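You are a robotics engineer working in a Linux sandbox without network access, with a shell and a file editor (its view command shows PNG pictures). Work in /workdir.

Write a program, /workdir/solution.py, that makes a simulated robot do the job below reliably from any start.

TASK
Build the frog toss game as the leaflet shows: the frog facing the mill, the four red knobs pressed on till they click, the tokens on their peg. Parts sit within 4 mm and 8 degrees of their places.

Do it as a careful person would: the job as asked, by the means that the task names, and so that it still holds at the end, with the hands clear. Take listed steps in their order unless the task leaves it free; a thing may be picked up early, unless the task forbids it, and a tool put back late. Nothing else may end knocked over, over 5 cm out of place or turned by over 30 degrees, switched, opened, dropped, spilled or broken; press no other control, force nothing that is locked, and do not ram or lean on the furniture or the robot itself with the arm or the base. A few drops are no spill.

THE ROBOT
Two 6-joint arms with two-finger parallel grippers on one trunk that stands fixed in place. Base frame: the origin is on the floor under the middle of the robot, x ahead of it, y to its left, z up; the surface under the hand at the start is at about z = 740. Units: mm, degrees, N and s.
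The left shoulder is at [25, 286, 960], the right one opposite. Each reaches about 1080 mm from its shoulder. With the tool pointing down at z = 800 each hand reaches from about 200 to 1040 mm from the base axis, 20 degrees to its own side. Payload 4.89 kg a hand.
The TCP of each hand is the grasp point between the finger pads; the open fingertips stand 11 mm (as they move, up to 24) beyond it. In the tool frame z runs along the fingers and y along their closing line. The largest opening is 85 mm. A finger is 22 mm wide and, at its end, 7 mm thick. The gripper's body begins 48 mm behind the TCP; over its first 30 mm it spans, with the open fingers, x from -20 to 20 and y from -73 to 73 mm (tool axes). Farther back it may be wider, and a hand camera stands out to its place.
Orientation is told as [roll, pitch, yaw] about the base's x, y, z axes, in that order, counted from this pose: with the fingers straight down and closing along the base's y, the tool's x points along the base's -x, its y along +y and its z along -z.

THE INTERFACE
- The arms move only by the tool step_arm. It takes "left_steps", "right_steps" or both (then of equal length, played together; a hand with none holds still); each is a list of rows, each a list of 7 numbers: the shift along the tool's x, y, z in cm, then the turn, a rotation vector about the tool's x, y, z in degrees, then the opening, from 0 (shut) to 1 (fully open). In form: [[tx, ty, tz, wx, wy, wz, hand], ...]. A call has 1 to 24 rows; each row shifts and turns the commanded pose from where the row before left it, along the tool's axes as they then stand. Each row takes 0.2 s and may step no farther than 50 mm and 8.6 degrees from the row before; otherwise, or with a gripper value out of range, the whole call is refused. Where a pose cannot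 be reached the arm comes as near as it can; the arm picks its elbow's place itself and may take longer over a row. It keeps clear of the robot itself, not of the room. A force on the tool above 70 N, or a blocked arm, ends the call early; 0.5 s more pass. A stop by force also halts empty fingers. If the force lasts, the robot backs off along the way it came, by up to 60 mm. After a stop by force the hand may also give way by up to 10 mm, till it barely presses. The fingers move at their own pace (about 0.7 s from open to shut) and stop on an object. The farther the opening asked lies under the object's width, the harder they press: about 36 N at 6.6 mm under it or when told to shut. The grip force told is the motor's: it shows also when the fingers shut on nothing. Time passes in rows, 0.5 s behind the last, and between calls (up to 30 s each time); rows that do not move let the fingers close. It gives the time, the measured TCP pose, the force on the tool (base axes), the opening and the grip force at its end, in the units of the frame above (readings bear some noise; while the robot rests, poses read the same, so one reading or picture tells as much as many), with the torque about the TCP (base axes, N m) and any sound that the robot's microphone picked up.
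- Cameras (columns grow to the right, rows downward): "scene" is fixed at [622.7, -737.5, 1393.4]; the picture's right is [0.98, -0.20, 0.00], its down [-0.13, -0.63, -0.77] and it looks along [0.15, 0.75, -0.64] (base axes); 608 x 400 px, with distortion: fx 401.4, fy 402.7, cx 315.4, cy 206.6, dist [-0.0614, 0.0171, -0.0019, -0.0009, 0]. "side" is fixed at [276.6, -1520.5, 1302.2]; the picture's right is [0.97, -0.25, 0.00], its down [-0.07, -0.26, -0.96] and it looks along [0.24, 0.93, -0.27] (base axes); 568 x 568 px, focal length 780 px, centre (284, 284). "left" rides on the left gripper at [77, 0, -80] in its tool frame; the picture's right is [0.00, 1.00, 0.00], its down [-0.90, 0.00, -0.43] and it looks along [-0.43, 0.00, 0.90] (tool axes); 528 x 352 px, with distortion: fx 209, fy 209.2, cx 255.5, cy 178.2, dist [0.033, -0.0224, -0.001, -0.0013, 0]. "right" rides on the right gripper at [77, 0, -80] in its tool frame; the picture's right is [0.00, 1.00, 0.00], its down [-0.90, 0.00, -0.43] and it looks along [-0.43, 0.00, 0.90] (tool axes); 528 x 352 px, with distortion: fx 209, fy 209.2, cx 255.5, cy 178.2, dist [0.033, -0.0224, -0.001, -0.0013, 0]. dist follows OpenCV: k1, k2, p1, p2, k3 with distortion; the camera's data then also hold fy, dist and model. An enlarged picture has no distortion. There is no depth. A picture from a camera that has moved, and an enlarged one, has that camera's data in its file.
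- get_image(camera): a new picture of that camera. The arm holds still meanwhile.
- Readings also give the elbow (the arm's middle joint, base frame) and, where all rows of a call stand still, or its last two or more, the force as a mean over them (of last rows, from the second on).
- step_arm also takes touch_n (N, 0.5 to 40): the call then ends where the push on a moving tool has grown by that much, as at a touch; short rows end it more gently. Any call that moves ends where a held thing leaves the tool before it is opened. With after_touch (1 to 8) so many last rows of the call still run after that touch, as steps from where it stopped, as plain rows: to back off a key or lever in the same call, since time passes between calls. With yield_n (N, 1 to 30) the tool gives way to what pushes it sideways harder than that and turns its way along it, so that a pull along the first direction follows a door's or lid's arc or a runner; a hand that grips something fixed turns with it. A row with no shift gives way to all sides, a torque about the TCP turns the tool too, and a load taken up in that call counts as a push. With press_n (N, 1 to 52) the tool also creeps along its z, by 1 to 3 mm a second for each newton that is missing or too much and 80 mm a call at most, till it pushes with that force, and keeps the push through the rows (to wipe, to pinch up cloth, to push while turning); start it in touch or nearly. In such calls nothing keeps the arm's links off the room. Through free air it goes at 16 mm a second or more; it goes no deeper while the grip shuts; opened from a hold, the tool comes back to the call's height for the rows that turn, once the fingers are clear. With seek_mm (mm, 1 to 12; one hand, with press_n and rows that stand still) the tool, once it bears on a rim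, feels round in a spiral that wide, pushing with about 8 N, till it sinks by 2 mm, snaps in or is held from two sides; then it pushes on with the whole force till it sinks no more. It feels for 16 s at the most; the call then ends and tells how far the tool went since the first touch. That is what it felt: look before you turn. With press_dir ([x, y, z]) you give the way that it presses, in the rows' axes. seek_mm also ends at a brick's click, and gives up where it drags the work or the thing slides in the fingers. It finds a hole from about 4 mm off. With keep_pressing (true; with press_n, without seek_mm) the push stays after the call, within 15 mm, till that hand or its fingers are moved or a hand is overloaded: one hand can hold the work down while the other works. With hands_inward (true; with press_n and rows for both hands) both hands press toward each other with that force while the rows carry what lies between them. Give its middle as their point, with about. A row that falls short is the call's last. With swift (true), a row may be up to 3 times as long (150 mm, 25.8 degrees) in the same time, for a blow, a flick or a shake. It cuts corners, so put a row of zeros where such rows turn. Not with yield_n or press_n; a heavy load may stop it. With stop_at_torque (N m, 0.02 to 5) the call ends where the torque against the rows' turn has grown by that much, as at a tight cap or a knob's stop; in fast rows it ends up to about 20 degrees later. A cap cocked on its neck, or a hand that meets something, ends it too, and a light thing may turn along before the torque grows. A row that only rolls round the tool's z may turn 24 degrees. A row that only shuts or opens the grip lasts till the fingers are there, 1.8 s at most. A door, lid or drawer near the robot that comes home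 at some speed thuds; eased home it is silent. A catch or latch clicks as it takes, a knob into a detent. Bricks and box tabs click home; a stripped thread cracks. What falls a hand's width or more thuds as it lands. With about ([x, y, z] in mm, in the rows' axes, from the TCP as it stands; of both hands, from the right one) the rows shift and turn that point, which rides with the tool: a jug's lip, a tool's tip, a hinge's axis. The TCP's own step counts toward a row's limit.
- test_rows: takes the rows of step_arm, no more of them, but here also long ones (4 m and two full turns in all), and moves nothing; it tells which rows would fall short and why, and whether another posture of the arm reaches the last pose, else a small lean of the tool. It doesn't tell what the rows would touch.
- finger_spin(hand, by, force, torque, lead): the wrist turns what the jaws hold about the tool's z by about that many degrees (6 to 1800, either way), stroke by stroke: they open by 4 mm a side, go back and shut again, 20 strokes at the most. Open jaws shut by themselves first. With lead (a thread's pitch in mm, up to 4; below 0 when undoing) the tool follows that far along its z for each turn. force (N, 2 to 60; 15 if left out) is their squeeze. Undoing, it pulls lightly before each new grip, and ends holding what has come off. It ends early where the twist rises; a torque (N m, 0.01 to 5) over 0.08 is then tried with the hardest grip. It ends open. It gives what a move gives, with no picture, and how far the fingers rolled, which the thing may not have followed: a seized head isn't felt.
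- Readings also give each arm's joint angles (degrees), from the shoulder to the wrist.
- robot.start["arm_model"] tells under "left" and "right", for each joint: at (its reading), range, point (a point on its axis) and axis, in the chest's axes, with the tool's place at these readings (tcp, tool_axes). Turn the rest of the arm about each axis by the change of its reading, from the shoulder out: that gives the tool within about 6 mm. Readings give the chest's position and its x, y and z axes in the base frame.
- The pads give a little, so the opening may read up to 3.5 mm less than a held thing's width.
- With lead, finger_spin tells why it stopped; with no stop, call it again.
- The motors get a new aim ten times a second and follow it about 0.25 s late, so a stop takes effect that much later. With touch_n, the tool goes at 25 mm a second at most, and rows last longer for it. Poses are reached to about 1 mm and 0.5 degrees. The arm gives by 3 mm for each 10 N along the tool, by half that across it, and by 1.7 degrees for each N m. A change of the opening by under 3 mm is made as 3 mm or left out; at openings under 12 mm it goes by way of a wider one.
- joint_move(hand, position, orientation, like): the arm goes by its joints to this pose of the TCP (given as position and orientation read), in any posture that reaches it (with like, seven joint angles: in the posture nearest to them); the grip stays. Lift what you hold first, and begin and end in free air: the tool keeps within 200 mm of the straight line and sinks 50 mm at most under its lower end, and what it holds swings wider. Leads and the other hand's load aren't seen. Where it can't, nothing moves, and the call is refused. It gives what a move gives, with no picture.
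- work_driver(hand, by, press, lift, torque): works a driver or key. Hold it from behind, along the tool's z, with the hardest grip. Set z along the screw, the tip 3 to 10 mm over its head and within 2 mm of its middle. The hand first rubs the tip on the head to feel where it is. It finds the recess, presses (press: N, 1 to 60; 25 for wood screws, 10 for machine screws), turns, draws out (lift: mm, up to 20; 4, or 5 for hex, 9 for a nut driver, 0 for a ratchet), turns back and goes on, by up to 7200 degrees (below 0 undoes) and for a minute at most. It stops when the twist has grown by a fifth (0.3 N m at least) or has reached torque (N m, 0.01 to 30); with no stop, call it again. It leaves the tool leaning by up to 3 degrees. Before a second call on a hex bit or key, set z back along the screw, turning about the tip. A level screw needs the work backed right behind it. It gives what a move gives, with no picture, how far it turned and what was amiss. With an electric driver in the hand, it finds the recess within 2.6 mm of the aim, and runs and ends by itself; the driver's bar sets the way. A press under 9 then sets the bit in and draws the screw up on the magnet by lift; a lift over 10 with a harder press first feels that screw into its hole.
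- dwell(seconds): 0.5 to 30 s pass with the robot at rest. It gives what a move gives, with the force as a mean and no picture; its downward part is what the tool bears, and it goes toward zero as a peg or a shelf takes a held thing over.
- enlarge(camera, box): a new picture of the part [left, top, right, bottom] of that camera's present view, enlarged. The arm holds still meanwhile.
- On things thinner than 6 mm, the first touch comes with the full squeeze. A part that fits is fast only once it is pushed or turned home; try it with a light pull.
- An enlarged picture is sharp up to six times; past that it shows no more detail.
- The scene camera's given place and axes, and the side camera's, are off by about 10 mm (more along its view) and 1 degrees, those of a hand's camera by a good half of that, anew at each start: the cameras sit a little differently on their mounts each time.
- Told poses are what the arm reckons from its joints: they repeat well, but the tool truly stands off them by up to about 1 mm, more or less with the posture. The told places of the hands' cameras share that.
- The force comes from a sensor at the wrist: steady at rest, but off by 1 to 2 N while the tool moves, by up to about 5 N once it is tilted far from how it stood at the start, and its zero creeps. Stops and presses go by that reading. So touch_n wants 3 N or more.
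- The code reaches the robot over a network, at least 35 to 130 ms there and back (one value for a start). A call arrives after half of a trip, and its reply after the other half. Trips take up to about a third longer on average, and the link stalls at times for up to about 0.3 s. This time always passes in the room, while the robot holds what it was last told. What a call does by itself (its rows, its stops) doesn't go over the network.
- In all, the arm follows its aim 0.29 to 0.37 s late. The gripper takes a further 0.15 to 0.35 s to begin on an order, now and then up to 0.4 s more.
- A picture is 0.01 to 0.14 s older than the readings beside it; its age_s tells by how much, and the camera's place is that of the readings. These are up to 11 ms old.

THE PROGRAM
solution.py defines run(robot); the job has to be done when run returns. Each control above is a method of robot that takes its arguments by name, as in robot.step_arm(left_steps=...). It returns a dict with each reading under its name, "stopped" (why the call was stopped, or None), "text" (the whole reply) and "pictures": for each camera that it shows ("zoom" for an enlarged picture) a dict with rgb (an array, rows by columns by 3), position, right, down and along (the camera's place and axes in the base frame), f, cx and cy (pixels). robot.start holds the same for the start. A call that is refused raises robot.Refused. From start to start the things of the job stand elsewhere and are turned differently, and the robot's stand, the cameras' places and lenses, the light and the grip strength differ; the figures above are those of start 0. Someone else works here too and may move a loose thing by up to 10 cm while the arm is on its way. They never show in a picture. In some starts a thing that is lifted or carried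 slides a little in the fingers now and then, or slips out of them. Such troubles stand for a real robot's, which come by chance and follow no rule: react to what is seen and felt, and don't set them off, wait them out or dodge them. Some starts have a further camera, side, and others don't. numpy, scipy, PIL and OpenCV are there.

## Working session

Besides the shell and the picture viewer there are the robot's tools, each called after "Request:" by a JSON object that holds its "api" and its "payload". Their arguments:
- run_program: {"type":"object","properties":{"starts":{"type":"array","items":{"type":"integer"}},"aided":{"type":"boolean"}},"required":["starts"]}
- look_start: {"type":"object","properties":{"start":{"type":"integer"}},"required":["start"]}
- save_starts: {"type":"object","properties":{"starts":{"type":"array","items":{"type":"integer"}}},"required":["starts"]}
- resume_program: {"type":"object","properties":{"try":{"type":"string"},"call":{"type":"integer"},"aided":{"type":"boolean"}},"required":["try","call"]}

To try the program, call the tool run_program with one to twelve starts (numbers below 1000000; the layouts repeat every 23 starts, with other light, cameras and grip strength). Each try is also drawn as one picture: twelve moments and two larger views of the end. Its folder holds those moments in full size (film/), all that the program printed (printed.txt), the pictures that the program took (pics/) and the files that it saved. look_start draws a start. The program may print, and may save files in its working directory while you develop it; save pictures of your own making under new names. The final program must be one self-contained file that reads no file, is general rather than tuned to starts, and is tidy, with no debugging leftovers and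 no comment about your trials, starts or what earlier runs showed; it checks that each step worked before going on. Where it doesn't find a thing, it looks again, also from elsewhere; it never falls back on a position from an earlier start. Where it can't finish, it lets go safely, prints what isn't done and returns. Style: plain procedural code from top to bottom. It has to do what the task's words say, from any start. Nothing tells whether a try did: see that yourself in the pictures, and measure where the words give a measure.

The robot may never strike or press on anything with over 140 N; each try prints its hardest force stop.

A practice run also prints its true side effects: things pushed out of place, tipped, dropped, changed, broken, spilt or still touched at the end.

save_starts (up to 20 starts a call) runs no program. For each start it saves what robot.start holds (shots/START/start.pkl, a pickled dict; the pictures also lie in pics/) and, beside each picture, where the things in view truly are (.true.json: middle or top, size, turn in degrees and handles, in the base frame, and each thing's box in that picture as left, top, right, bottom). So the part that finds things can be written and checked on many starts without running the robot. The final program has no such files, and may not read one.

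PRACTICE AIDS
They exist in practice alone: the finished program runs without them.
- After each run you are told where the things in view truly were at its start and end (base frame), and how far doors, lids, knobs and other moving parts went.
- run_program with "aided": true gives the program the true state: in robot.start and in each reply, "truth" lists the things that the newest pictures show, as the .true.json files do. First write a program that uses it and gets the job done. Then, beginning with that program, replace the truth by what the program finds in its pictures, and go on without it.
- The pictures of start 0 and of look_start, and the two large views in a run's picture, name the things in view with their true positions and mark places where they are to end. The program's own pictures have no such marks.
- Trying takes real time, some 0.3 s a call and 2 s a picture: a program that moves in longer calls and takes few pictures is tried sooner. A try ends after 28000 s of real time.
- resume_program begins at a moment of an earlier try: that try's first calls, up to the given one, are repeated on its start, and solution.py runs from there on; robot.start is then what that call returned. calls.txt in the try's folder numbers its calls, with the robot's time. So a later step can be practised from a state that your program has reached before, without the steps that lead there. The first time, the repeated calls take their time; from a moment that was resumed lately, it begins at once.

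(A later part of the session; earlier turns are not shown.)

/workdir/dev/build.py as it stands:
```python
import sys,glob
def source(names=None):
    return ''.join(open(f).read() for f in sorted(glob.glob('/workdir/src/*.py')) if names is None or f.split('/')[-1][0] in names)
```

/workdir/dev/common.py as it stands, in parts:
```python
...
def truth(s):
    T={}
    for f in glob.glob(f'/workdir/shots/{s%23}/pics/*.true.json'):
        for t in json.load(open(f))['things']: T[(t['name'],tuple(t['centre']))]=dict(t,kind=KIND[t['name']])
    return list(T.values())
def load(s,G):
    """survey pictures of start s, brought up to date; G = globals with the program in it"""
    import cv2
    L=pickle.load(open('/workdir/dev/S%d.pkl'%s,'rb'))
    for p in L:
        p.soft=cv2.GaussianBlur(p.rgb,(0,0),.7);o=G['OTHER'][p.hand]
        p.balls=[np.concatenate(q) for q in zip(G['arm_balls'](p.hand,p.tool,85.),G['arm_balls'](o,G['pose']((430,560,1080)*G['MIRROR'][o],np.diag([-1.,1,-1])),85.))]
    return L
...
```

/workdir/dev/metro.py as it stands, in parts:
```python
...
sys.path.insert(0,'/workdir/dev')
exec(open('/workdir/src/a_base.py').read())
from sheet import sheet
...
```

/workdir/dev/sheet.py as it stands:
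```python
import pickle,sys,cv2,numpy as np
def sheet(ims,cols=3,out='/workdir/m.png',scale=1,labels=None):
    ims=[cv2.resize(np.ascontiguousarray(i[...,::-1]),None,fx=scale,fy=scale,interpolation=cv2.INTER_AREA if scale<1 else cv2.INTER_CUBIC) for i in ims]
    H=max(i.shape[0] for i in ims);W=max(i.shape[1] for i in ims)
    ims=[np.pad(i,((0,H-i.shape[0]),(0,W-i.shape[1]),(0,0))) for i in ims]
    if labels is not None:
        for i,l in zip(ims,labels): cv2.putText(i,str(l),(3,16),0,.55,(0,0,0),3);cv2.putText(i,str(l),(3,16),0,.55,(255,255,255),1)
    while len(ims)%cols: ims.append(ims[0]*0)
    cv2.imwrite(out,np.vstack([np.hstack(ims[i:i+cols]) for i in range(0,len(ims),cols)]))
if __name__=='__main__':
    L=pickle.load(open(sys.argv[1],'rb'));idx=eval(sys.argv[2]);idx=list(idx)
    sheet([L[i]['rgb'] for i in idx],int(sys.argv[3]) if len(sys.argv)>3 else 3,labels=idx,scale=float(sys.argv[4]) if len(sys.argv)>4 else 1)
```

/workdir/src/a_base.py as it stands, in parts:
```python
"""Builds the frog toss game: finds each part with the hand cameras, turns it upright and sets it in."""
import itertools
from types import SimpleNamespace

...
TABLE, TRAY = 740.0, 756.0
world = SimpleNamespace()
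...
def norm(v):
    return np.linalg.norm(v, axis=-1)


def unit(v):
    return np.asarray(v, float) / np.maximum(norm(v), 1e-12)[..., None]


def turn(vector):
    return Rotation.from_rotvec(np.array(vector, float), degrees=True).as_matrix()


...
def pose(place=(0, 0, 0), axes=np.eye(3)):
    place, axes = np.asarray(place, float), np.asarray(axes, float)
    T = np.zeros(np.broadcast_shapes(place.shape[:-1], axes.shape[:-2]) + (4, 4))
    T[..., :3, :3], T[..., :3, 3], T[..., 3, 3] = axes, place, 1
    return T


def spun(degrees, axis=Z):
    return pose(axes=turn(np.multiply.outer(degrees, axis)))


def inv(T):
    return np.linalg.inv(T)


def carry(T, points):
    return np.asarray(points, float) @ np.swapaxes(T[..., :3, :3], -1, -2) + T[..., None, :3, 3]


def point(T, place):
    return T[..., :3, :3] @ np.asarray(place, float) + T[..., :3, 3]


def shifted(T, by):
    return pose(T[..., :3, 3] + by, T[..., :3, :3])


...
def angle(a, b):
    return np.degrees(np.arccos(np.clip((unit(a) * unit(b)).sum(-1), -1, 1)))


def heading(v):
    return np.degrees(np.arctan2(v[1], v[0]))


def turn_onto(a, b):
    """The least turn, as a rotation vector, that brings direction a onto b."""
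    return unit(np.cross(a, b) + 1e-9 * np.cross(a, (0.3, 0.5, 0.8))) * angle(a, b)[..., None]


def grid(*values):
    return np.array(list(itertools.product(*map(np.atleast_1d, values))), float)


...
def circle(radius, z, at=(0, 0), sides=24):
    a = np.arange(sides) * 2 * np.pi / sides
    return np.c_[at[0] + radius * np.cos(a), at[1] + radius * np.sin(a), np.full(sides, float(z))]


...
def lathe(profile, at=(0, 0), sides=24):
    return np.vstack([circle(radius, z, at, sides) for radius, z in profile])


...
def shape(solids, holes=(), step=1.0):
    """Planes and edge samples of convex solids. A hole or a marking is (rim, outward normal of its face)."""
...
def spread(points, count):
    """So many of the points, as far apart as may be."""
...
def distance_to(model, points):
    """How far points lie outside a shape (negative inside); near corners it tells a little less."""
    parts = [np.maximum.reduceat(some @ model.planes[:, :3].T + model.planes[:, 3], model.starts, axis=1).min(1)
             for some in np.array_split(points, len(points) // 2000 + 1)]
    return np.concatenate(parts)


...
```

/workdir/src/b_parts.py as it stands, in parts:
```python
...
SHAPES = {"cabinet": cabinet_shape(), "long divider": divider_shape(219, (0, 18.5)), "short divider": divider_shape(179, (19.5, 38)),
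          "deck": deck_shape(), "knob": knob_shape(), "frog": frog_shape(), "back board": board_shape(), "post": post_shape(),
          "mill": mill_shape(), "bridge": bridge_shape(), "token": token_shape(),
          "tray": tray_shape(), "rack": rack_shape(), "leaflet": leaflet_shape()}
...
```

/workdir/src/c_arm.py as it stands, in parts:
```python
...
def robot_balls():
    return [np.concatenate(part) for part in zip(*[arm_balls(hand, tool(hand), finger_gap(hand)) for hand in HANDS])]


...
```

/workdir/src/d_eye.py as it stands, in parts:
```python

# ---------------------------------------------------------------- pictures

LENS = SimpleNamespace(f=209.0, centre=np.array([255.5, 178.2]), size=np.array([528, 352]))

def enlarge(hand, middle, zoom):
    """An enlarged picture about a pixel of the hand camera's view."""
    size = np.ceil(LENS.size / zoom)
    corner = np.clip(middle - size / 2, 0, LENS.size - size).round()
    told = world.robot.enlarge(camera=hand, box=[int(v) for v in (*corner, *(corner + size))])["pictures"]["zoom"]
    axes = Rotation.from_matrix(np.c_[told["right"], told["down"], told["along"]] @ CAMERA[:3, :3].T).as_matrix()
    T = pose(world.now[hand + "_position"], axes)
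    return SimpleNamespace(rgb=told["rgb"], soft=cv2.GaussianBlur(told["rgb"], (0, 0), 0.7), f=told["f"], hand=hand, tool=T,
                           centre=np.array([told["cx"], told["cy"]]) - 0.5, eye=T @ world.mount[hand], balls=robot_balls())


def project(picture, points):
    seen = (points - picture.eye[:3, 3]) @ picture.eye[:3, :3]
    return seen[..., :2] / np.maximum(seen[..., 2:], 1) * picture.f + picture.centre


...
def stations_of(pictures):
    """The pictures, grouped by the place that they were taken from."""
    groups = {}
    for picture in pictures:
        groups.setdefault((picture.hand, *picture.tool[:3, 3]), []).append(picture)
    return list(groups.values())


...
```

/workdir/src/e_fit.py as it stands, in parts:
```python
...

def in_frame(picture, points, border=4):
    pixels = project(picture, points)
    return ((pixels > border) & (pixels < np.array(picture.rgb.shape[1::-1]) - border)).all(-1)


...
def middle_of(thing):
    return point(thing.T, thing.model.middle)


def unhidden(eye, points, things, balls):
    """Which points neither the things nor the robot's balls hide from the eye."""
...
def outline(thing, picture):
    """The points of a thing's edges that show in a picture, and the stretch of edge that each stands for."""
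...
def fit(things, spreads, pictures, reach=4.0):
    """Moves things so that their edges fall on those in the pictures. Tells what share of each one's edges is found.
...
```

```bash
cd /workdir; sed -n '/def tray_shape/,$p' src/b_parts.py; git add -A src dev/*.py >/dev/null 2>&1; git commit -qm wip >/dev/null 2>&1; git log --oneline 2>/dev/null | head -3
```

```text
def tray_shape():
    pegs = [lathe([(4, 16), (4, 40)], (x, -266), 12) for x in (-75, 0, 75)]
    rims = [circle(3.3, 16, (x, -70)) for x in (-113, -63, 63, 113)] + [rectangle(12.6, 16.6, 16, (0, -70))]
    rims += [rectangle(6.6, 10.6, 16, (x, -140)) for x in (-110, -60)]
    return shape([box(270, (-290, 30), (0, 16))] + pegs, [(rim, Z) for rim in rims], step=2)


def rack_shape():
    blocks = [box((s * 52, s * 68), y, (8, 22)) for s in BOTH for y in ((-36, -25.5), 37, (25.5, 36))]
    return shape([box(140, 76, (0, 8))] + blocks, step=2)


def leaflet_shape():
    return shape([carry(spun(-30, X), box(420, (0, 2), (0, 297))), box(416, (6, 170), (-4, -1))], step=3)


SHAPES = {"cabinet": cabinet_shape(), "long divider": divider_shape(219, (0, 18.5)), "short divider": divider_shape(179, (19.5, 38)),
          "deck": deck_shape(), "knob": knob_shape(), "frog": frog_shape(), "back board": board_shape(), "post": post_shape(),
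          "mill": mill_shape(), "bridge": bridge_shape(), "token": token_shape(),
          "tray": tray_shape(), "rack": rack_shape(), "leaflet": leaflet_shape()}


def new_thing(kind, T):
    return SimpleNamespace(kind=kind, model=SHAPES[kind], T=T, placed=False)
```

```bash
cd /workdir; python - <<'EOF'
s=open('src/b_parts.py').read()
s=s.replace('''    pegs = [lathe([(4, 16), (4, 40)], (x, -266), 12) for x in (-75, 0, 75)]
''','''    pegs = [lathe(profile, (x, -262), 12) for x in (-75, 0, 75) for profile in ([(9, 16), (9, 26)], [(4, 26), (4, 36)])]
''')
s=s.replace('''def new_thing(kind, T):''','''COLOURS = {"back board": "green", "frog": "brass", "token": "brass", "mill": "red", "knob": "red", "bridge": "blue", "post": "black"}
COUNTS = {"cabinet": 1, "long divider": 1, "short divider": 1, "deck": 1, "back board": 1, "token": 3, "frog": 1, "mill": 1,
          "knob": 4, "bridge": 2, "post": 2}


def new_thing(kind, T):''')
open('src/b_parts.py','w').write(s)
EOF
cat > src/f_find.py <<'EOF'


# ---------------------------------------------------------------- finding things by their colour

def coloured(picture, colour):
    """How well each pixel fits a colour of the game (0 to 255)."""
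    if colour not in picture.masks:
        red, green, blue = cv2.split(np.log(picture.soft + np.float32(3)))
        u, v, light = red - green, blue - green, np.maximum(np.maximum(red, green), blue)
        around = cv2.resize(cv2.medianBlur(np.uint8(light[::4, ::4] * 45), 31), light.shape[::-1]) / np.float32(45)
        margin = {"red": lambda: u + 0.55 * v - 0.33,
                  "blue": lambda: np.minimum(v - 0.12, -u - 0.05),
                  "green": lambda: np.minimum(-u - 0.14, 0.1 - v),
                  "brass": lambda: np.minimum(-0.27 - v - 1.9 * u, u + 0.1),
                  "black": lambda: np.minimum((around - light - 0.55) / 2, 0.15 - np.maximum(abs(u - 0.08), abs(v + 0.2) / 2.5)),
                  "white": lambda: np.minimum(0.1 - np.maximum(abs(u - 0.02), abs(v + 0.03)), (light - 4.4) / 3)}[colour]()
        picture.masks[colour] = np.uint8(np.clip(0.5 + margin / 0.12, 0, 1) * 255)
    return picture.masks[colour]


PLAN = SimpleNamespace(low=np.array([400.0, -600.0]), size=(270, 460), step=3.0)


def plan_view(picture, image, height, plan=PLAN):
    """An image of the picture's size, as it falls on a level plane."""
    plane = np.c_[X * plan.step, Y * plan.step, (*plan.low, height) - picture.eye[:3, 3]]
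    warp = np.c_[X * picture.f, Y * picture.f, (*picture.centre, 1)] @ picture.eye[:3, :3].T @ plane
    return cv2.warpPerspective(image, warp, plan.size, flags=cv2.WARP_INVERSE_MAP | cv2.INTER_LINEAR)


def colour_volume(group, colour, heights, plan):
    """What one station shows of a colour on level planes (0 to 1), by x, y and height."""
    return np.dstack([np.max([plan_view(picture, coloured(picture, colour), height, plan) for picture in group], 0).T
                      for height in heights]) / np.float32(255)


def seen_from(group, points):
    seen = np.any([in_frame(picture, points, 1) for picture in group], 0)
    seen[seen] = unhidden(group[0].eye[:3, 3], points[seen], world.things, group[0].balls)
    return seen


def colour_spots(pictures, colour):
    """Places, not taken by known things, at which the stations agree on a colour; the surest come first."""
    heights, stations = np.arange(TABLE + 5, TABLE + 110, 6), stations_of(pictures)
    volumes = [np.uint8(255 * colour_volume(group, colour, heights, PLAN)) for group in stations]
    votes = ndimage.uniform_filter(np.sum(volumes, 0, np.float32) / 255, (3, 3, 1))
    cells = np.argwhere((votes > 1.3) & (votes == ndimage.maximum_filter(votes, (5, 5, 3))))
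    places = np.c_[PLAN.low + PLAN.step * cells[:, :2], heights[cells[:, 2]]]
    seen = np.array([seen_from(group, places) for group in stations])
    ayes = (seen * np.array([volume[tuple(cells.T)] / 255 for volume in volumes])).sum(0)
    merit = ayes / (seen.sum(0) + 1.2)
    return places[np.argsort(-merit)[:(merit > 0.45).sum()]]


def colour_hull(pictures, colour, centre, reach):
    """The body about a place that has a colour from all sides, as a block of cells from 0 to 1."""
    step, count = reach / 22, 45
    plan = SimpleNamespace(low=centre[:2] - reach, size=(count, count), step=step)
    coarse = centre + grid(*[np.arange(-20, 21, 5) * step] * 3)
    ayes, voters = np.zeros((2, count, count, count), np.float32)
    for group in stations_of(pictures):
        group = [picture for picture in group if in_frame(picture, coarse).any()]
        if group:
            seen = ndimage.uniform_filter(np.kron(seen_from(group, coarse).reshape(9, 9, 9), np.ones((5, 5, 5), np.float32)), 4)
            ayes += seen * colour_volume(group, colour, centre[2] - reach + step * np.arange(count), plan)
            voters += seen
    cells = np.clip((ayes / np.maximum(voters, 1.8) - 0.45) / 0.4, 0, 1)
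    cells[..., centre[2] - reach + step * np.arange(count) < TABLE] = 0
    return SimpleNamespace(cells=cells, low=centre - reach, step=step)


@functools.cache
def probes(kind):
    """Points in and just around the coloured body of a part, and their weights."""
    model = SHAPES[kind]
    points = np.random.default_rng(0).uniform(model.low - 7, model.high + 7, (30000, 3))
    depth = np.maximum(distance_to(model.rough, points), abs(points[:, 0]) - 21 if kind == "mill" else -9)
    margin = max(2.5, model.radius / 14)
    inner, outer = spread(points[depth < -0.6][:3000], 60), spread(points[abs(depth - margin) < 0.6][:3000], 80)
    return np.vstack([inner, outer]), np.r_[np.full(60, 1 / 60), np.full(80, -1 / 80)]


def poses_in_hull(kind, hull):
    """The poses in which a part fills a hull best, with a score for each."""
    points, weights = probes(kind)
    centre = points[weights > 0].mean(0)
    points, size = points - centre, norm(points - centre).mean()
    labels = ndimage.label(hull.cells > 0.4)[0]
    own = np.bincount(labels[19:26, 19:26, 19:26].ravel(), minlength=2)[1:].argmax() + 1
    if not (labels == own).any():
        return []
    axes = Rotation.random(300, 0).as_matrix()
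    places = np.tile(hull.low + hull.step * np.argwhere(labels == own).mean(0), (len(axes), 1))
    places[::3] = (places[::3] + hull.low + 22 * hull.step) / 2
    for blur, keep in ((2.0, 120), (1.2, 60), (0.6, 60)):
        smooth = np.pad(ndimage.gaussian_filter(hull.cells, blur), 2)
        field = np.stack([smooth, *np.gradient(smooth)], -1)
        for stride in blur * hull.step * np.geomspace(1.2, 0.3, 9):
            arms = points @ axes.transpose(0, 2, 1)
            cells = np.clip((places[:, None] + arms - hull.low) / hull.step + 2.5, 0, 48).astype(int)
            values = field[cells[..., 0], cells[..., 1], cells[..., 2]] * weights[:, None]
            force, torque = values[..., 1:].sum(1), np.cross(arms, values[..., 1:]).sum(1) / size
            places = places + stride * 0.6 * unit(force)
            axes = turn(np.degrees(stride / size) * unit(torque)) @ axes
        best = np.argsort(-values[..., 0].sum(1))[:keep]
        places, axes, scores = places[best], axes[best], values[best, :, 0].sum(1)
    chosen = []
    for score, T in zip(scores, pose(places - axes @ centre, axes)):
        if all(apartness(kind, T, other) > 0.14 * SHAPES[kind].radius for _, other in chosen) and len(chosen) < 5:
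            chosen.append((score, T))
    return chosen


def apartness(kind, A, B):
    """How far a part's surface in one pose stands off from that in another."""
    return np.sort(distance_to(SHAPES[kind].rough, carry(inv(A) @ B, SHAPES[kind].dots)))[-4]


def best_pictures(pictures, place, count):
    """For the stations that show a place largest, the picture of each that has it nearest its middle."""
    shown = [min(group, key=lambda picture: norm(project(picture, place) - LENS.size / 2))
             for group in stations_of(pictures)]
    shown = [picture for picture in shown if in_frame(picture, place, -10)]
    return sorted(shown, key=lambda picture: norm(picture.eye[:3, 3] - place) / picture.f)[:count]


def recognise(pictures, kinds, place):
    """The part, of some kinds that share a colour, that the pictures show at a place; None if there is none."""
    hull = colour_hull(pictures, COLOURS[kinds[0]], place, max(min(SHAPES[kind].radius * 1.9, 60 + 60 * (kind == "back board")) for kind in kinds))
    guesses = [(score, new_thing(kind, T)) for kind in kinds for score, T in poses_in_hull(kind, hull)]
    top, results = max([score for score, _ in guesses], default=0), []
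    for score, thing in guesses:
        if score > max(0.65 * top, 0.15):
            near = best_pictures(pictures, middle_of(thing), 7)
            for reach in (4, 1.5):
                found = fit([thing], [FREE], near, reach)[0]
            results.append((found + score / 2, found, score, thing))
    world.log = results
    merit, found, score, thing = max(results, key=lambda result: result[0], default=(0, 0, 0, None))
    return thing if found > 0.3 and merit > 0.55 else None


def find_by_colour(pictures, kinds):
    """Adds missing parts of these kinds to the known things, as far as the pictures show them."""
    for colour in dict.fromkeys(COLOURS[kind] for kind in kinds if missing(kind)):
        tried = []
        for place in colour_spots(pictures, colour):
            wanted = [kind for kind in kinds if COLOURS[kind] == colour and missing(kind)]
            taken = any(distance_to(thing.model.rough, carry(inv(thing.T), [place]))[0] < (10 if thing.kind in wanted + kinds else 2)
                        for thing in world.things)
            if wanted and not taken and len(tried) < 14 and all(norm(place - other) > 14 for other in tried):
                tried.append(place)
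                thing = recognise(pictures, wanted, place)
                world.logs.append((place, thing, world.log))
                world.things += [thing] if thing else []


def all_of(kind):
    return [thing for thing in world.things if thing.kind == kind]


def missing(kind):
    return COUNTS[kind] - len(all_of(kind))


# ---------------------------------------------------------------- finding flat-topped things by their outline

def level_edges(pictures, height, colour):
    """A plan of the edges that all views put at the same place on a level: their strength by doubled angle."""
    total, count = np.zeros((*PLAN.size[::-1], 2), np.float32), np.full((*PLAN.size[::-1], 1), 1.5, np.float32)
    for picture in pictures:
        seen = cv2.erode(plan_view(picture, np.ones(picture.rgb.shape[:2], np.uint8), height), np.ones((5, 5)))
        left, top, width, depth = cv2.boundingRect(seen)
        part = np.s_[top:top + depth, left:left + width]
        if seen.any():
            image = np.dstack([coloured(picture, colour) // 8] * 3) if colour else picture.rgb
            logs = np.log(plan_view(picture, cv2.GaussianBlur(image, (0, 0), 1.5), height)[part] + np.float32(15))
            dx, dy = (cv2.Sobel(logs, cv2.CV_32F, *order) for order in ((1, 0), (0, 1)))
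            xx, xy, yy = ((a * b).sum(2) for a, b in ((dx, dx), (dx, dy), (dy, dy)))
            total[part] += np.dstack([xx - yy, 2 * xy]) * (seen[part] / (xx + yy + 0.8))[..., None]
            count[part] += seen[part][..., None]
    total /= count
    return total - cv2.GaussianBlur(total, (0, 0), 3)


def match_outline(pictures, things, height, colour=None):
    """The level moves that best lay the things' edges at a height on those in the pictures."""
    points = np.vstack([carry(thing.T, thing.model.at[thing.model.sharp]) for thing in things])
    along = np.vstack([thing.model.along[thing.model.sharp] @ thing.T[:3, :3].T for thing in things])
    level = (abs(points[:, 2] - height) < 0.3) & (abs(along[:, 2]) < 0.1)
    points, along = (v[level, 0] + 1j * v[level, 1] for v in (points, along))
    half, best = int(abs(points).max() / PLAN.step) + 2, []
    edges = np.pad(level_edges(pictures, height, colour), ((half, half), (half, half), (0, 0)))
    for yaw in np.arange(0, 360, 2.5):
        spin = np.exp(1j * np.radians(yaw))
        stencil = np.zeros((2 * half + 1, 2 * half + 1), np.complex64)
        cells = np.round(np.array([(points * spin).imag, (points * spin).real]) / PLAN.step).astype(int) + half
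        np.add.at(stencil, tuple(cells), -(along * spin) ** 2 / abs(along))
        scores = cv2.matchTemplate(edges, cv2.GaussianBlur(np.dstack([stencil.real, stencil.imag]), (0, 0), 0.7), cv2.TM_CCORR)
        _, score, _, cell = cv2.minMaxLoc(scores)
        best.append((score, yaw, *(PLAN.low + PLAN.step * np.array(cell))))
    peaks = sorted((row for k, row in enumerate(best) if row >= max(best[k - 1], best[(k + 1) % len(best)])), reverse=True)
    return [pose((x, y, 0), turn(Z * yaw)) for score, yaw, x, y in peaks[:3] if score > 0.7 * peaks[0][0]]


def find_by_outline(pictures, parts, height, colour=None, slides=(0,)):
    """Adds things that stand together, given as (kind, pose), where their edges at a height show best."""
    results = []
    for move, slide in itertools.product(match_outline(pictures, [new_thing(*part) for part in parts], height, colour), slides):
        things = [new_thing(kind, move @ shifted(T, X * slide)) for kind, T in parts]
        near = [picture for picture in pictures if in_frame(picture, carry(things[0].T, things[0].model.dots)).mean() > 0.15]
        near = near[::len(near) // 12 + 1]
        world.things += things
        for reach in (8, 2.5):
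            found = fit(things, [STANDING] * len(things), near, reach)
        del world.things[-len(things):]
        results.append((found.mean(), things))
    found, things = max(results, key=lambda result: result[0], default=(0, []))
    print("   ", parts[0][0], [round(float(r[0]), 2) for r in results])
    if found > 0.45:
        world.things += things
    return found > 0.45


def find_everything(pictures):
    on_table = pose(Z * TABLE)
    if not all_of("cabinet"):
        find_by_outline(pictures, [("cabinet", on_table)], TABLE + 50)
    if not all_of("deck"):
        find_by_outline(pictures, [("deck", on_table)], TABLE + 12)
    if not all_of("tray") and find_by_outline(pictures, [("tray", on_table), ("back board", shifted(on_table, Z * 5))], TRAY):
        for x in (-75, 0, 75):
            token = new_thing("token", all_of("tray")[0].T @ pose((x, -262, 26)))
            if fit([token], [STANDING], best_pictures(pictures, middle_of(token), 7), 3)[0] > 0.4:
                world.things.append(token)
    if not all_of("rack"):
        find_by_outline(pictures, [("long divider", shifted(on_table, (0, 22, 8))), ("short divider", shifted(on_table, (0, -22, 8))),
                                   ("rack", on_table)], TABLE + 46)
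    if not all_of("leaflet"):
        find_by_outline(pictures, [("leaflet", shifted(on_table, Z * 4.7))], TABLE + 4.7, "white", (-14, 0, 14))
    find_by_colour(pictures, list(COLOURS))
EOF
python - <<'EOF'
s=open('/workdir/src/a_base.py').read()
s=s.replace('import itertools\n','import functools\nimport itertools\n')
open('/workdir/src/a_base.py','w').write(s)
s=open('/workdir/src/d_eye.py').read()
s=s.replace('eye=T @ world.mount[hand], balls=robot_balls())','eye=T @ world.mount[hand], balls=robot_balls(), masks={})')
open('/workdir/src/d_eye.py','w').write(s)
s=open('/workdir/src/e_fit.py').read()
s=s.replace('''def in_frame(''','''FREE, STANDING = (np.eye(3), (6, 6, 6, 20, 20, 20)), (np.eye(3), (8, 8, 0.4, 0.15, 0.15, 5))


def in_frame(''',1).replace('''pictures

FREE''','''pictures

FREE''')
open('/workdir/src/e_fit.py','w').write(s)
s=open('/workdir/dev/common.py').read()
s=s.replace("p.soft=cv2","p.masks={};p.soft=cv2")
open('/workdir/dev/common.py','w').write(s)
EOF
cat > dev/d7.py <<'EOF'
from common import *
import build; exec(build.source('abcdef'))
V=len(sys.argv)>2
for s in eval(sys.argv[1]):
    L=load(s,globals());TR=truth(s);world.things=[];world.logs=[];t0=time.time();print('start',s,'layout',s%23)
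    find_everything(L)
    print('  %.0fs'%(time.time()-t0),'missing',{k:missing(k) for k in COUNTS if missing(k)})
    for t in world.things:
        c=[q for q in TR if q['kind']==t.kind]
        if not c: continue
        q=min(c,key=lambda q:norm(middle_of(t)-q['centre']));d=norm(middle_of(t)-q['centre']);tilt=angle(t.T[:3,2],Z);P=carry(t.T,t.model.corners)
        bad=(d>2 or abs(tilt-q['tilt'])>4) and not(t.kind=='knob' and d>15)
        if V or bad: print('    %-12s'%t.kind,middle_of(t).round(1),'d %.1f tilt %.0f/%s yaw %.0f/%s low %.1f/%s'%(d,tilt,q['tilt'],heading(t.T[:3,0]),q['yaw'],P[:,2].min(),q['foot_top_z'][0]),'<<<' if bad else '')
    for place,t,log in world.logs:
        if V or t is None: print('      try',place,t and t.kind,[(r[3].kind[0],round(float(r[1]),2),round(float(r[2]),2)) for r in log])
    pickle.dump([(t.kind,t.T) for t in world.things],open('W%d.pkl'%s,'wb'))
EOF
cd dev; python d7.py "(44,)" v
```

```text
start 44 layout 21
    cabinet [0.71, 0.72]
    deck [0.95]
    tray [0.87, 0.43]
    long divider [0.74, 0.54]
    leaflet [0.29, 0.29, 0.27, 0.65, 0.78, 0.54]
  25s missing {'frog': 1, 'post': 2}
    cabinet      [810.9 100.7 775.9] d 0.3 tilt 0/0 yaw 159/159.0 low 739.2/740.0 
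    deck         [703.5 440.4 763.3] d 0.7 tilt 0/0 yaw 90/90.0 low 740.1/740.0 
    back board   [ 884.8 -204.8  790.4] d 0.5 tilt 0/0 yaw -90/-90.0 low 744.9/745.0 
    token        [ 622.9 -129.6  769.2] d 0.5 tilt 0/0 yaw -90/-90.0 low 765.7/766.0 
    token        [ 622.9 -204.8  769. ] d 0.2 tilt 0/0 yaw -89/-90.0 low 765.5/766.0 
    token        [ 622.9 -279.7  769. ] d 0.3 tilt 0/0 yaw -88/-90.0 low 765.5/766.0 
    long divider [911.  390.  767.3] d 0.4 tilt 0/0 yaw -110/-110.0 low 748.3/748.0 
    short divider [869.6 404.9 767.4] d 0.6 tilt 0/0 yaw -110/-110.0 low 748.4/748.0 
    knob         [ 671.6 -213.4  764.9] d 0.7 tilt 90/88 yaw -62/-71.0 low 755.5/754.0 
    mill         [ 743.1 -360.4  761.3] d 0.9 tilt 25/25 yaw 77/77.0 low 739.4/729.0 
    knob         [ 934.5 -130.7  752.5] d 0.7 tilt 1/0 yaw -113/129.0 low 739.9/740.0 
    knob         [ 584.4 -226.1  752.8] d 89.3 tilt 162/88 yaw -44/-71.0 low 740.3/754.0 
    knob         [ 584.5 -344.4  752.8] d 157.5 tilt 19/88 yaw -155/-71.0 low 738.1/754.0 
    bridge       [617.1  25.3 768.1] d 0.3 tilt 0/0 yaw -117/63.0 low 740.0/740.0 
    bridge       [ 671.3 -394.   768. ] d 1.2 tilt 0/0 yaw 7/7.0 low 740.0/740.0 
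      try [ 844. -363.  763.] None [('f', 0.32, 0.38), ('f', 0.32, 0.35), ('f', 0.3, 0.35), ('f', 0.27, 0.35), ('f', 0.31, 0.34)]
      try [ 844. -390.  769.] None [('f', 0.3, 0.38), ('f', 0.27, 0.35), ('f', 0.3, 0.34), ('f', 0.35, 0.34), ('f', 0.31, 0.33)]
      try [ 838. -375.  781.] None [('f', 0.33, 0.35), ('f', 0.26, 0.34), ('f', 0.32, 0.34), ('f', 0.34, 0.34), ('f', 0.31, 0.34)]
      try [ 844. -402.  757.] None [('f', 0.3, 0.37), ('f', 0.27, 0.35), ('f', 0.26, 0.35), ('f', 0.31, 0.35), ('f', 0.31, 0.35)]
      try [718. 150. 757.] None []
      try [ 622. -282.  787.] None [('f', 0.18, 0.23), ('f', 0.17, 0.23), ('f', 0.17, 0.23), ('f', 0.18, 0.23), ('f', 0.17, 0.23)]
      try [691. 429. 763.] None []
      try [715. 141. 787.] None []
      try [ 652. -195.  835.] None []
      try [ 673. -216.  769.] knob [('k', 0.93, 0.7), ('k', 0.43, 0.68)]
      try [ 739. -357.  769.] mill [('m', 0.3, 0.43), ('m', 0.72, 0.41), ('m', 0.27, 0.38), ('m', 0.23, 0.38), ('m', 0.21, 0.37), ('k', 0.37, 0.42), ('k', 0.29, 0.39), ('k', 0.28, 0.37), ('k', 0.25, 0.3)]
      try [ 934. -132.  763.] knob [('k', 0.75, 0.72), ('k', 0.65, 0.69), ('k', 0.41, 0.68), ('k', 0.52, 0.66)]
      try [ 583. -222.  757.] knob [('k', 0.35, 0.79)]
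      try [ 580. -345.  751.] knob [('k', 0.48, 0.73), ('k', 0.63, 0.68)]
      try [604.   6. 775.] bridge [('b', 0.84, 0.47), ('b', 0.84, 0.44), ('b', 0.56, 0.43)]
      try [ 658. -399.  787.] bridge [('b', 0.91, 0.48), ('b', 0.9, 0.37), ('b', 0.67, 0.34)]
      try [ 577. -201.  781.] None [('p', 0.29, 0.17), ('p', 0.3, 0.17), ('p', 0.23, 0.16), ('p', 0.26, 0.16), ('p', 0.22, 0.16)]
      try [ 565. -147.  775.] None [('p', 0.29, 0.16), ('p', 0.26, 0.15)]
```

```bash
cd /workdir/dev; cat > d8.py <<'EOF'
from common import *
import build; exec(build.source('abcdef'))
s=int(sys.argv[1]);L=load(s,globals());world.things=[new_thing(*w) for w in pickle.load(open('W%d.pkl'%s,'rb'))]
ims=[]
for kind,q in eval(sys.argv[2]):
    q=np.array(q,float) if np.ndim(q) else np.array([t for t in truth(s) if t['kind']==kind][q]['centre']);print(kind,q)
    P=best_pictures(L,q,8);a=[];b=[]
    near=[t for t in world.things if norm(middle_of(t)-q)<15]
    for p in P:
        u=project(p,q);r=int(SHAPES[kind].radius*1.5*p.f/norm(p.eye[:3,3]-q))+4
        M=np.array([[96/r,0,96-u[0]*96/r],[0,96/r,96-u[1]*96/r]])
        im=cv2.warpAffine(p.rgb,M,(192,192),flags=cv2.INTER_CUBIC);m=cv2.warpAffine(coloured(p,COLOURS[kind]),M,(192,192));m=np.dstack([m]*3)
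        for t in near:
            for v in project(p,outline(t,p)[0])@M[:,:2].T+M[:,2]: cv2.circle(m,(int(v[0]),int(v[1])),1,(255,0,0),-1)
        a.append(im);b.append(m)
    ims+=a+[a[0]*0]*(8-len(a))+b+[a[0]*0]*(8-len(a))
sheet(ims,8,scale=.85)
EOF
python d8.py 44 "[('frog',0),('post',0),('knob',(584.4,-226.1,752.8))]"
```

```text
frog [ 838. -387.  760.]
post [ 574. -202.  762.]
knob [ 584.4 -226.1  752.8]
```

View /workdir/m.png

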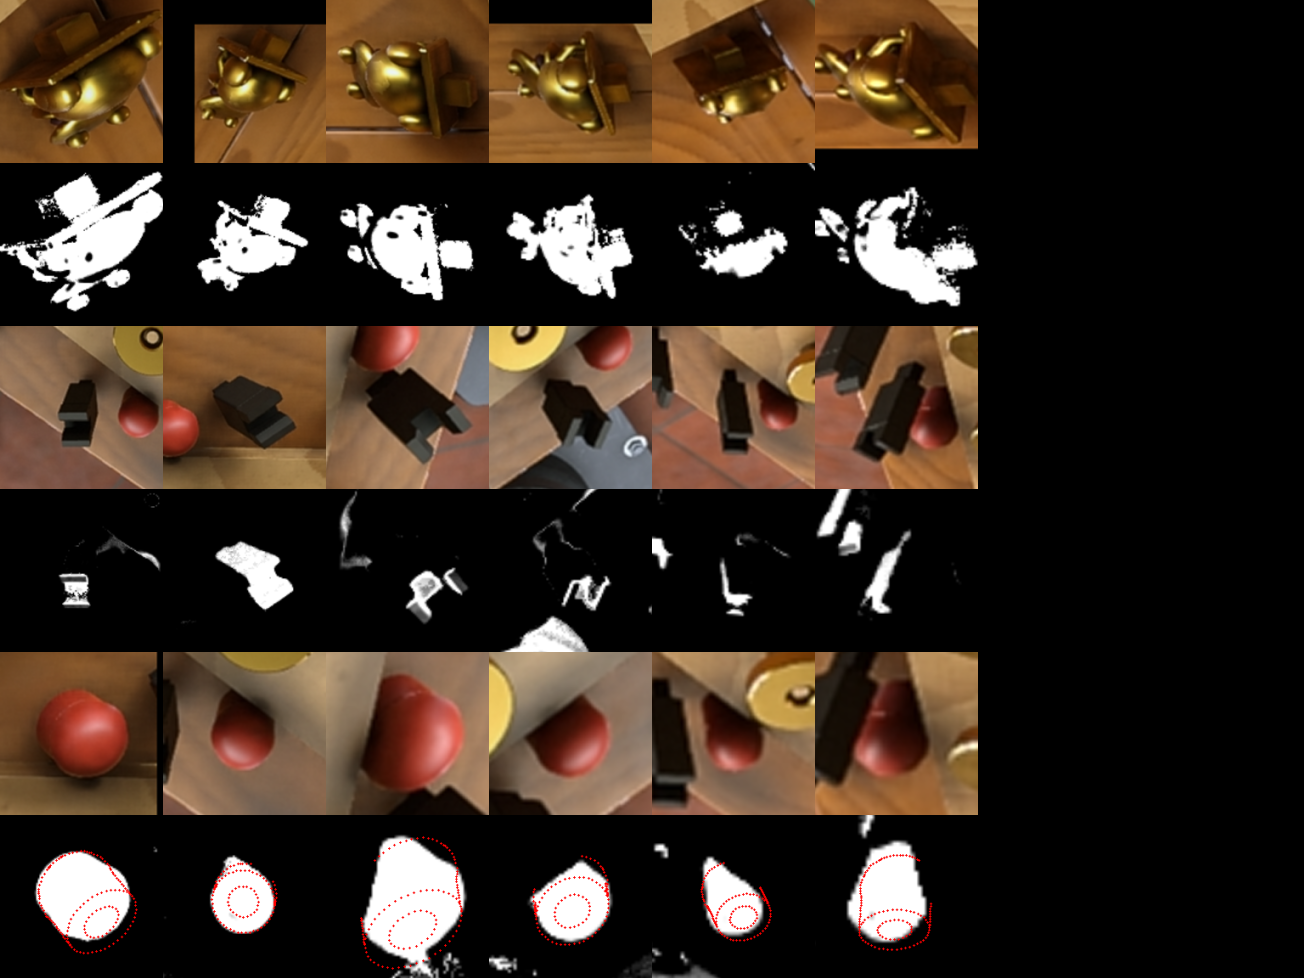

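```bash
cd /workdir; python - <<'EOF'
s=open('src/b_parts.py').read()
s=s.replace('''

def new_thing(kind, T):''','''HALF_TURN, ANY_TURN = spun(np.array([0, 180])), spun(np.arange(0, 360, 15))
SYMMETRIES = {"knob": ANY_TURN, "token": np.vstack([ANY_TURN, pose(Z * 7) @ spun(180, X) @ ANY_TURN]),
              "mill": (HALF_TURN[:, None] @ spun(np.arange(0, 360, 90), X)).reshape(-1, 4, 4),
              "frog": HALF_TURN[:1], "back board": HALF_TURN[:1], "deck": HALF_TURN[:1],
              "post": HALF_TURN, "bridge": HALF_TURN, "long divider": HALF_TURN, "short divider": HALF_TURN}


@functools.cache
def bulk(kind):
    """Points scattered in and around a part, and how far outside it each lies."""
    model = SHAPES[kind]
    points = np.random.default_rng(0).uniform(model.low - 6, model.high + 6, (40000, 3))
    return points, distance_to(model.rough, points)


@functools.cache
def resting_poses(kind):
    """The ways in which a part can rest on a level surface at height zero, with its centre of mass over the origin."""
    points, depth = bulk(kind)
    centre, faces = points[depth < 0].mean(0), ConvexHull(SHAPES[kind].corners).equations
    heights = -(faces @ (*centre, 1))
    downs, poses = [], []
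    for down, height in sorted(zip(faces[:, :3], heights), key=lambda face: face[1]):
        balanced = (faces @ (*(centre + height * down), 1)).max() < 0.01
        if balanced and all(angle(SYMMETRIES[kind][:, :3, :3] @ down, other).min() > 10 for other in downs):
            downs.append(down)
            poses.append(pose(Z * height, turn(turn_onto(down, -Z))) @ pose(-centre))
    return np.array(poses)


def new_thing(kind, T):''')
open('src/b_parts.py','w').write(s)

s=open('src/f_find.py').read()
a=s.index('@functools.cache\ndef probes');b=s.index('def apartness')
s=s[:a]+'''@functools.cache
def probes(kind):
    """Points in and just around the coloured body of a part, and their weights."""
    points, depth = bulk(kind)
    other_colour = abs(points[:, 0]) > 20.5 if kind == "mill" else abs(points[:, 2] - 13) < (2.5 if kind == "frog" else 0)
    inner = spread(points[(depth < -0.6) & ~other_colour][:3000], 60)
    outer = spread(points[(abs(depth - max(2.5, SHAPES[kind].radius / 14)) < 0.6) & ~other_colour][:3000], 80)
    return np.vstack([inner, outer]), np.r_[np.full(60, 1 / 60), np.full(80, -1 / 80)]


def ground(places, things):
    """The height of the highest surface at each of some places (x, y)."""
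    heights = np.arange(TABLE + 0.5, TABLE + 150)
    columns = np.array([(x, y, z) for x, y in places for z in heights])
    filled = np.zeros(len(columns), bool)
    for thing in things:
        if norm(middle_of(thing)[:2] - places).min() < thing.model.radius:
            filled |= distance_to(thing.model.rough, carry(inv(thing.T), columns)) < 0
    return np.maximum((filled.reshape(len(places), -1) * (heights + 0.5)).max(1), TABLE)


def poses_in_hull(kind, hull, seeds, freedom, count):
    """The poses, reached from seeds by shifts and turns along the free axes, in which a part fills a hull best."""
    points, weights = probes(kind)
    centre = points[weights > 0].mean(0)
    points, size = points - centre, norm(points - centre).mean()
    labels = ndimage.label(hull.cells > 0.4)[0]
    own = np.bincount(labels[19:26, 19:26, 19:26].ravel(), minlength=2)[1:].argmax() + 1
    if not (labels == own).any():
        return []
    axes, places = seeds[:, :3, :3], point(seeds, centre)
    places = np.where(freedom[:3], hull.low + hull.step * np.argwhere(labels == own).mean(0), places)
    for blur, keep in ((2.0, 120), (1.2, 60), (0.6, 60)):
        smooth = np.pad(ndimage.gaussian_filter(hull.cells, blur), 2)
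        field = np.stack([smooth, *np.gradient(smooth)], -1)
        for stride in blur * hull.step * np.geomspace(1.2, 0.3, 9):
            arms = points @ axes.transpose(0, 2, 1)
            cells = np.clip((places[:, None] + arms - hull.low) / hull.step + 2.5, 0, 48).astype(int)
            values = field[cells[..., 0], cells[..., 1], cells[..., 2]] * weights[:, None]
            places = places + stride * 0.6 * unit(values[..., 1:].sum(1) * freedom[:3])
            axes = turn(np.degrees(stride / size) * 0.6 * unit(np.cross(arms, values[..., 1:]).sum(1) * freedom[3:])) @ axes
        best = np.argsort(-values[..., 0].sum(1))[:keep]
        places, axes, scores = places[best], axes[best], values[best, :, 0].sum(1)
    chosen = []
    for score, T in zip(scores, pose(places - axes @ centre, axes)):
        if len(chosen) < count and all(apartness(kind, T, other) > 0.1 * SHAPES[kind].radius for _, other in chosen):
            chosen.append((score, T))
    return chosen


'''+s[b:]
a=s.index('def recognise');b=s.index('def find_by_colour')
s=s[:a]+'''def recognise(pictures, kinds, place):
    """The part, of some kinds that share a colour, that the pictures show at a place; None if there is none."""
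    hull = colour_hull(pictures, COLOURS[kinds[0]], place, max(20 + SHAPES[kind].radius for kind in kinds))
    levels = set(ground(place[:2] + grid((-12, 0, 12), (-12, 0, 12)), world.things))
    guesses = []
    for kind in kinds:
        resting = [shifted(T, Z * level) for T in resting_poses(kind) for level in levels]
        resting += [pose(Z * (level - 11.5)) for level in levels if level > TABLE + 11]
        for seeds, freedom, count, bonus in (((ANY_TURN[:, None] @ resting).reshape(-1, 4, 4), (1, 1, 0, 0, 0, 1), 7, 0.06),
                                             (pose(axes=Rotation.random(250, 0).as_matrix()), (1,) * 6, 3, 0)):
            guesses += [(score + bonus, new_thing(kind, T)) for score, T in poses_in_hull(kind, hull, seeds, freedom, count)]
    top, results = max([score for score, _ in guesses], default=0), []
    for score, thing in guesses:
        if score > max(0.65 * top, 0.18):
            found = fit([thing], [LOOSE], best_pictures(pictures, middle_of(thing), 6), 3.5)[0]
            results.append((found + score / 2, found, score, thing))
    results.sort(key=lambda result: -result[0])
    for k, (_, _, score, thing) in enumerate(results[:3]):
        found = fit([thing], [LOOSE], best_pictures(pictures, middle_of(thing), 8), 2)[0]
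        results[k] = found + score / 2, found, score, thing
    world.log = results
    merit, found, score, thing = max(results[:3], key=lambda result: result[0], default=(0, 0, 0, None))
    return thing if found > 0.42 and merit > 0.6 else None


'''+s[b:]
s=s.replace('''np.minimum((around - light - 0.55) / 2, 0.15 - np.maximum(abs(u - 0.08), abs(v + 0.2) / 2.5))''','''np.minimum((around - light - 0.55) / 2, 0.15 + 0.2 * (around - light - 0.6) - np.maximum(abs(u - 0.08), abs(v + 0.2) / 2))''')
open('src/f_find.py','w').write(s)
s=open('src/e_fit.py').read()
s=s.replace('FREE, STANDING = (np.eye(3), (6, 6, 6, 20, 20, 20))','LOOSE, STANDING = (np.eye(3), (4, 4, 2, 4, 4, 12))')
open('src/e_fit.py','w').write(s)
EOF
cd dev; python - <<'EOF'
from common import *
import build; exec(build.source('abcdef'))
for k in SYMMETRIES: print(k,[(round(float(angle(T[:3,2],Z))),T[2,:3].round(2).tolist()) for T in resting_poses(k)])
EOF
python d7.py "(44,)" v | tail -32
```

```text
knob [(88, [-0.79, -0.61, 0.03]), (0, [0.0, 0.0, 1.0]), (149, [-0.07, -0.51, -0.86]), (168, [-0.16, -0.12, -0.98]), (180, [-0.0, -0.0, -1.0])]
token [(0, [0.0, 0.0, 1.0]), (90, [-0.63, -0.77, 0.0])]
mill [(90, [0.0, 1.0, 0.0]), (135, [0.0, 0.71, -0.71]), (90, [-1.0, 0.0, 0.0])]
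frog [(139, [0.0, -0.66, -0.76]), (129, [-0.42, -0.65, -0.63]), (129, [0.42, -0.65, -0.63]), (100, [-0.98, 0.07, -0.18]), (107, [-0.95, -0.09, -0.3]), (100, [0.98, 0.07, -0.18]), (116, [-0.87, -0.24, -0.43]), (107, [0.95, -0.09, -0.3]), (116, [0.87, -0.24, -0.43]), (74, [0.0, -0.96, 0.27]), (72, [0.0, 0.95, 0.31]), (47, [0.0, -0.74, 0.68]), (47, [0.0, 0.74, 0.68]), (100, [-0.55, 0.82, -0.18]), (41, [-0.65, 0.0, 0.76]), (100, [0.55, 0.82, -0.18]), (41, [0.65, 0.0, 0.76]), (0, [0.0, 0.0, 1.0])]
back board [(90, [0.0, -1.0, 0.0]), (90, [0.0, 1.0, 0.0]), (177, [-0.04, 0.0, -1.0]), (0, [0.0, 0.0, 1.0]), (90, [-1.0, 0.0, 0.0]), (90, [1.0, 0.0, 0.0])]
deck [(0, [0.0, 0.0, 1.0]), (173, [0.0, -0.12, -0.99]), (90, [0.0, -1.0, 0.0]), (90, [0.0, 1.0, 0.0]), (90, [1.0, 0.0, 0.0]), (90, [-1.0, 0.0, 0.0])]
post [(90, [-1.0, 0.0, 0.0]), (90, [0.0, -1.0, 0.0]), (180, [-0.0, -0.0, -1.0]), (0, [0.0, 0.0, 1.0])]
bridge [(90, [0.0, -1.0, 0.0]), (169, [-0.2, 0.0, -0.98]), (146, [-0.56, 0.0, -0.83]), (0, [0.0, 0.0, 1.0])]
long divider [(90, [0.0, 1.0, 0.0]), (0, [0.0, 0.0, 1.0]), (180, [-0.0, -0.0, -1.0]), (90, [-1.0, 0.0, 0.0])]
short divider [(90, [0.0, 1.0, 0.0]), (180, [-0.0, -0.0, -1.0]), (0, [0.0, 0.0, 1.0]), (90, [-1.0, 0.0, 0.0])]
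    long divider [0.74, 0.54]
    leaflet [0.29, 0.29, 0.27, 0.65, 0.78, 0.54]
  23s missing {}
    cabinet      [810.9 100.7 775.9] d 0.3 tilt 0/0 yaw 159/159.0 low 739.2/740.0 
    deck         [703.5 440.4 763.3] d 0.7 tilt 0/0 yaw 90/90.0 low 740.1/740.0 
    back board   [ 884.8 -204.8  790.4] d 0.5 tilt 0/0 yaw -90/-90.0 low 744.9/745.0 
    token        [ 622.9 -129.6  769.2] d 0.5 tilt 0/0 yaw -90/-90.0 low 765.7/766.0 
    token        [ 622.9 -204.8  769. ] d 0.2 tilt 0/0 yaw -89/-90.0 low 765.5/766.0 
    token        [ 622.9 -279.7  769. ] d 0.3 tilt 0/0 yaw -88/-90.0 low 765.5/766.0 
    long divider [911.  390.  767.3] d 0.4 tilt 0/0 yaw -110/-110.0 low 748.3/748.0 
    short divider [869.6 404.9 767.4] d 0.6 tilt 0/0 yaw -110/-110.0 low 748.4/748.0 
    frog         [ 838.1 -386.5  760.5] d 0.7 tilt 72/73 yaw -11/-10.0 low 739.3/731.0 
    knob         [ 671.6 -213.4  765. ] d 0.7 tilt 90/88 yaw -62/-71.0 low 755.6/754.0 
    mill         [ 742.3 -360.7  762. ] d 0.7 tilt 88/25 yaw 80/77.0 low 738.8/729.0 <<<
    knob         [ 584.7 -225.3  753.1] d 88.8 tilt 0/88 yaw -155/-71.0 low 740.5/754.0 
    knob         [ 934.5 -130.7  752.5] d 0.7 tilt 1/0 yaw 83/129.0 low 739.9/740.0 
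    knob         [ 585.1 -343.4  752.6] d 156.4 tilt 1/88 yaw -132/-71.0 low 739.9/754.0 
    bridge       [617.1  25.3 768.1] d 0.3 tilt 0/0 yaw 63/63.0 low 740.0/740.0 
    bridge       [ 671.3 -394.   768. ] d 1.2 tilt 0/0 yaw -173/7.0 low 740.0/740.0 
    post         [ 573.3 -201.9  762.2] d 0.7 tilt 1/0 yaw -49/131.0 low 740.1/740.0 
    post         [ 567.1 -148.1  762.1] d 0.9 tilt 1/0 yaw 37/36.0 low 740.0/740.0 
      try [ 844. -363.  763.] frog [('f', 0.63, 0.5), ('f', 0.33, 0.44), ('f', 0.31, 0.46), ('f', 0.3, 0.48), ('f', 0.3, 0.47), ('f', 0.3, 0.45), ('f', 0.29, 0.45), ('f', 0.27, 0.48), ('f', 0.27, 0.45), ('f', 0.26, 0.43)]
      try [ 664. -213.  763.] knob [('k', 0.92, 0.71), ('k', 0.92, 0.64), ('k', 0.91, 0.63), ('k', 0.45, 0.65), ('k', 0.45, 0.62), ('k', 0.36, 0.58), ('k', 0.26, 0.56), ('k', 0.25, 0.55), ('k', 0.25, 0.55), ('k', 0.23, 0.54)]
      try [ 748. -375.  763.] None [('m', 0.36, 0.36), ('k', 0.35, 0.38), ('k', 0.41, 0.36), ('k', 0.25, 0.47), ('k', 0.26, 0.44), ('m', 0.28, 0.37), ('k', 0.24, 0.42), ('k', 0.23, 0.43), ('k', 0.23, 0.42), ('k', 0.22, 0.42), ('k', 0.24, 0.36), ('k', 0.19, 0.42), ('m', 0.22, 0.37), ('m', 0.2, 0.33), ('m', 0.19, 0.34), ('m', 0.18, 0.33), ('m', 0.18, 0.32), ('m', 0.19, 0.31)]
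      try [ 739. -357.  769.] mill [('m', 0.55, 0.39), ('k', 0.29, 0.45), ('k', 0.39, 0.35), ('k', 0.25, 0.48), ('k', 0.28, 0.37), ('k', 0.25, 0.44), ('m', 0.28, 0.37), ('k', 0.25, 0.42), ('k', 0.24, 0.43), ('k', 0.24, 0.42), ('k', 0.26, 0.37), ('m', 0.27, 0.34), ('k', 0.21, 0.44), ('m', 0.2, 0.34), ('m', 0.18, 0.34), ('m', 0.18, 0.34), ('m', 0.18, 0.32)]
      try [ 583. -228.  751.] knob [('k', 0.95, 0.75), ('k', 0.7, 0.75), ('k', 0.64, 0.71), ('k', 0.38, 0.75), ('k', 0.38, 0.75), ('k', 0.36, 0.75), ('k', 0.35, 0.77), ('k', 0.34, 0.77), ('k', 0.36, 0.73)]
      try [ 934. -129.  763.] knob [('k', 0.75, 0.74), ('k', 0.76, 0.69), ('k', 0.4, 0.7), ('k', 0.4, 0.67), ('k', 0.38, 0.66), ('k', 0.41, 0.59), ('k', 0.38, 0.63), ('k', 0.35, 0.64), ('k', 0.36, 0.63), ('k', 0.32, 0.65)]
      try [ 580. -345.  751.] knob [('k', 0.91, 0.74), ('k', 0.91, 0.67), ('k', 0.73, 0.69), ('k', 0.48, 0.72), ('k', 0.42, 0.73), ('k', 0.41, 0.72), ('k', 0.4, 0.69), ('k', 0.35, 0.74)]
      try [604.   6. 775.] bridge [('b', 0.84, 0.51), ('b', 0.85, 0.45), ('b', 0.85, 0.42), ('b', 0.58, 0.45)]
      try [ 658. -399.  787.] bridge [('b', 0.91, 0.5), ('b', 0.9, 0.45), ('b', 0.9, 0.4), ('b', 0.9, 0.35), ('b', 0.72, 0.4)]
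      try [ 571. -204.  775.] post [('p', 0.71, 0.55), ('p', 0.71, 0.52), ('p', 0.71, 0.53), ('p', 0.41, 0.51), ('p', 0.4, 0.47), ('p', 0.35, 0.56), ('p', 0.35, 0.53), ('p', 0.28, 0.54), ('p', 0.29, 0.47)]
      try [ 565. -144.  775.] post [('p', 0.72, 0.63), ('p', 0.72, 0.59), ('p', 0.72, 0.56), ('p', 0.38, 0.56), ('p', 0.35, 0.55), ('p', 0.31, 0.61), ('p', 0.3, 0.56), ('p', 0.29, 0.56)]
```

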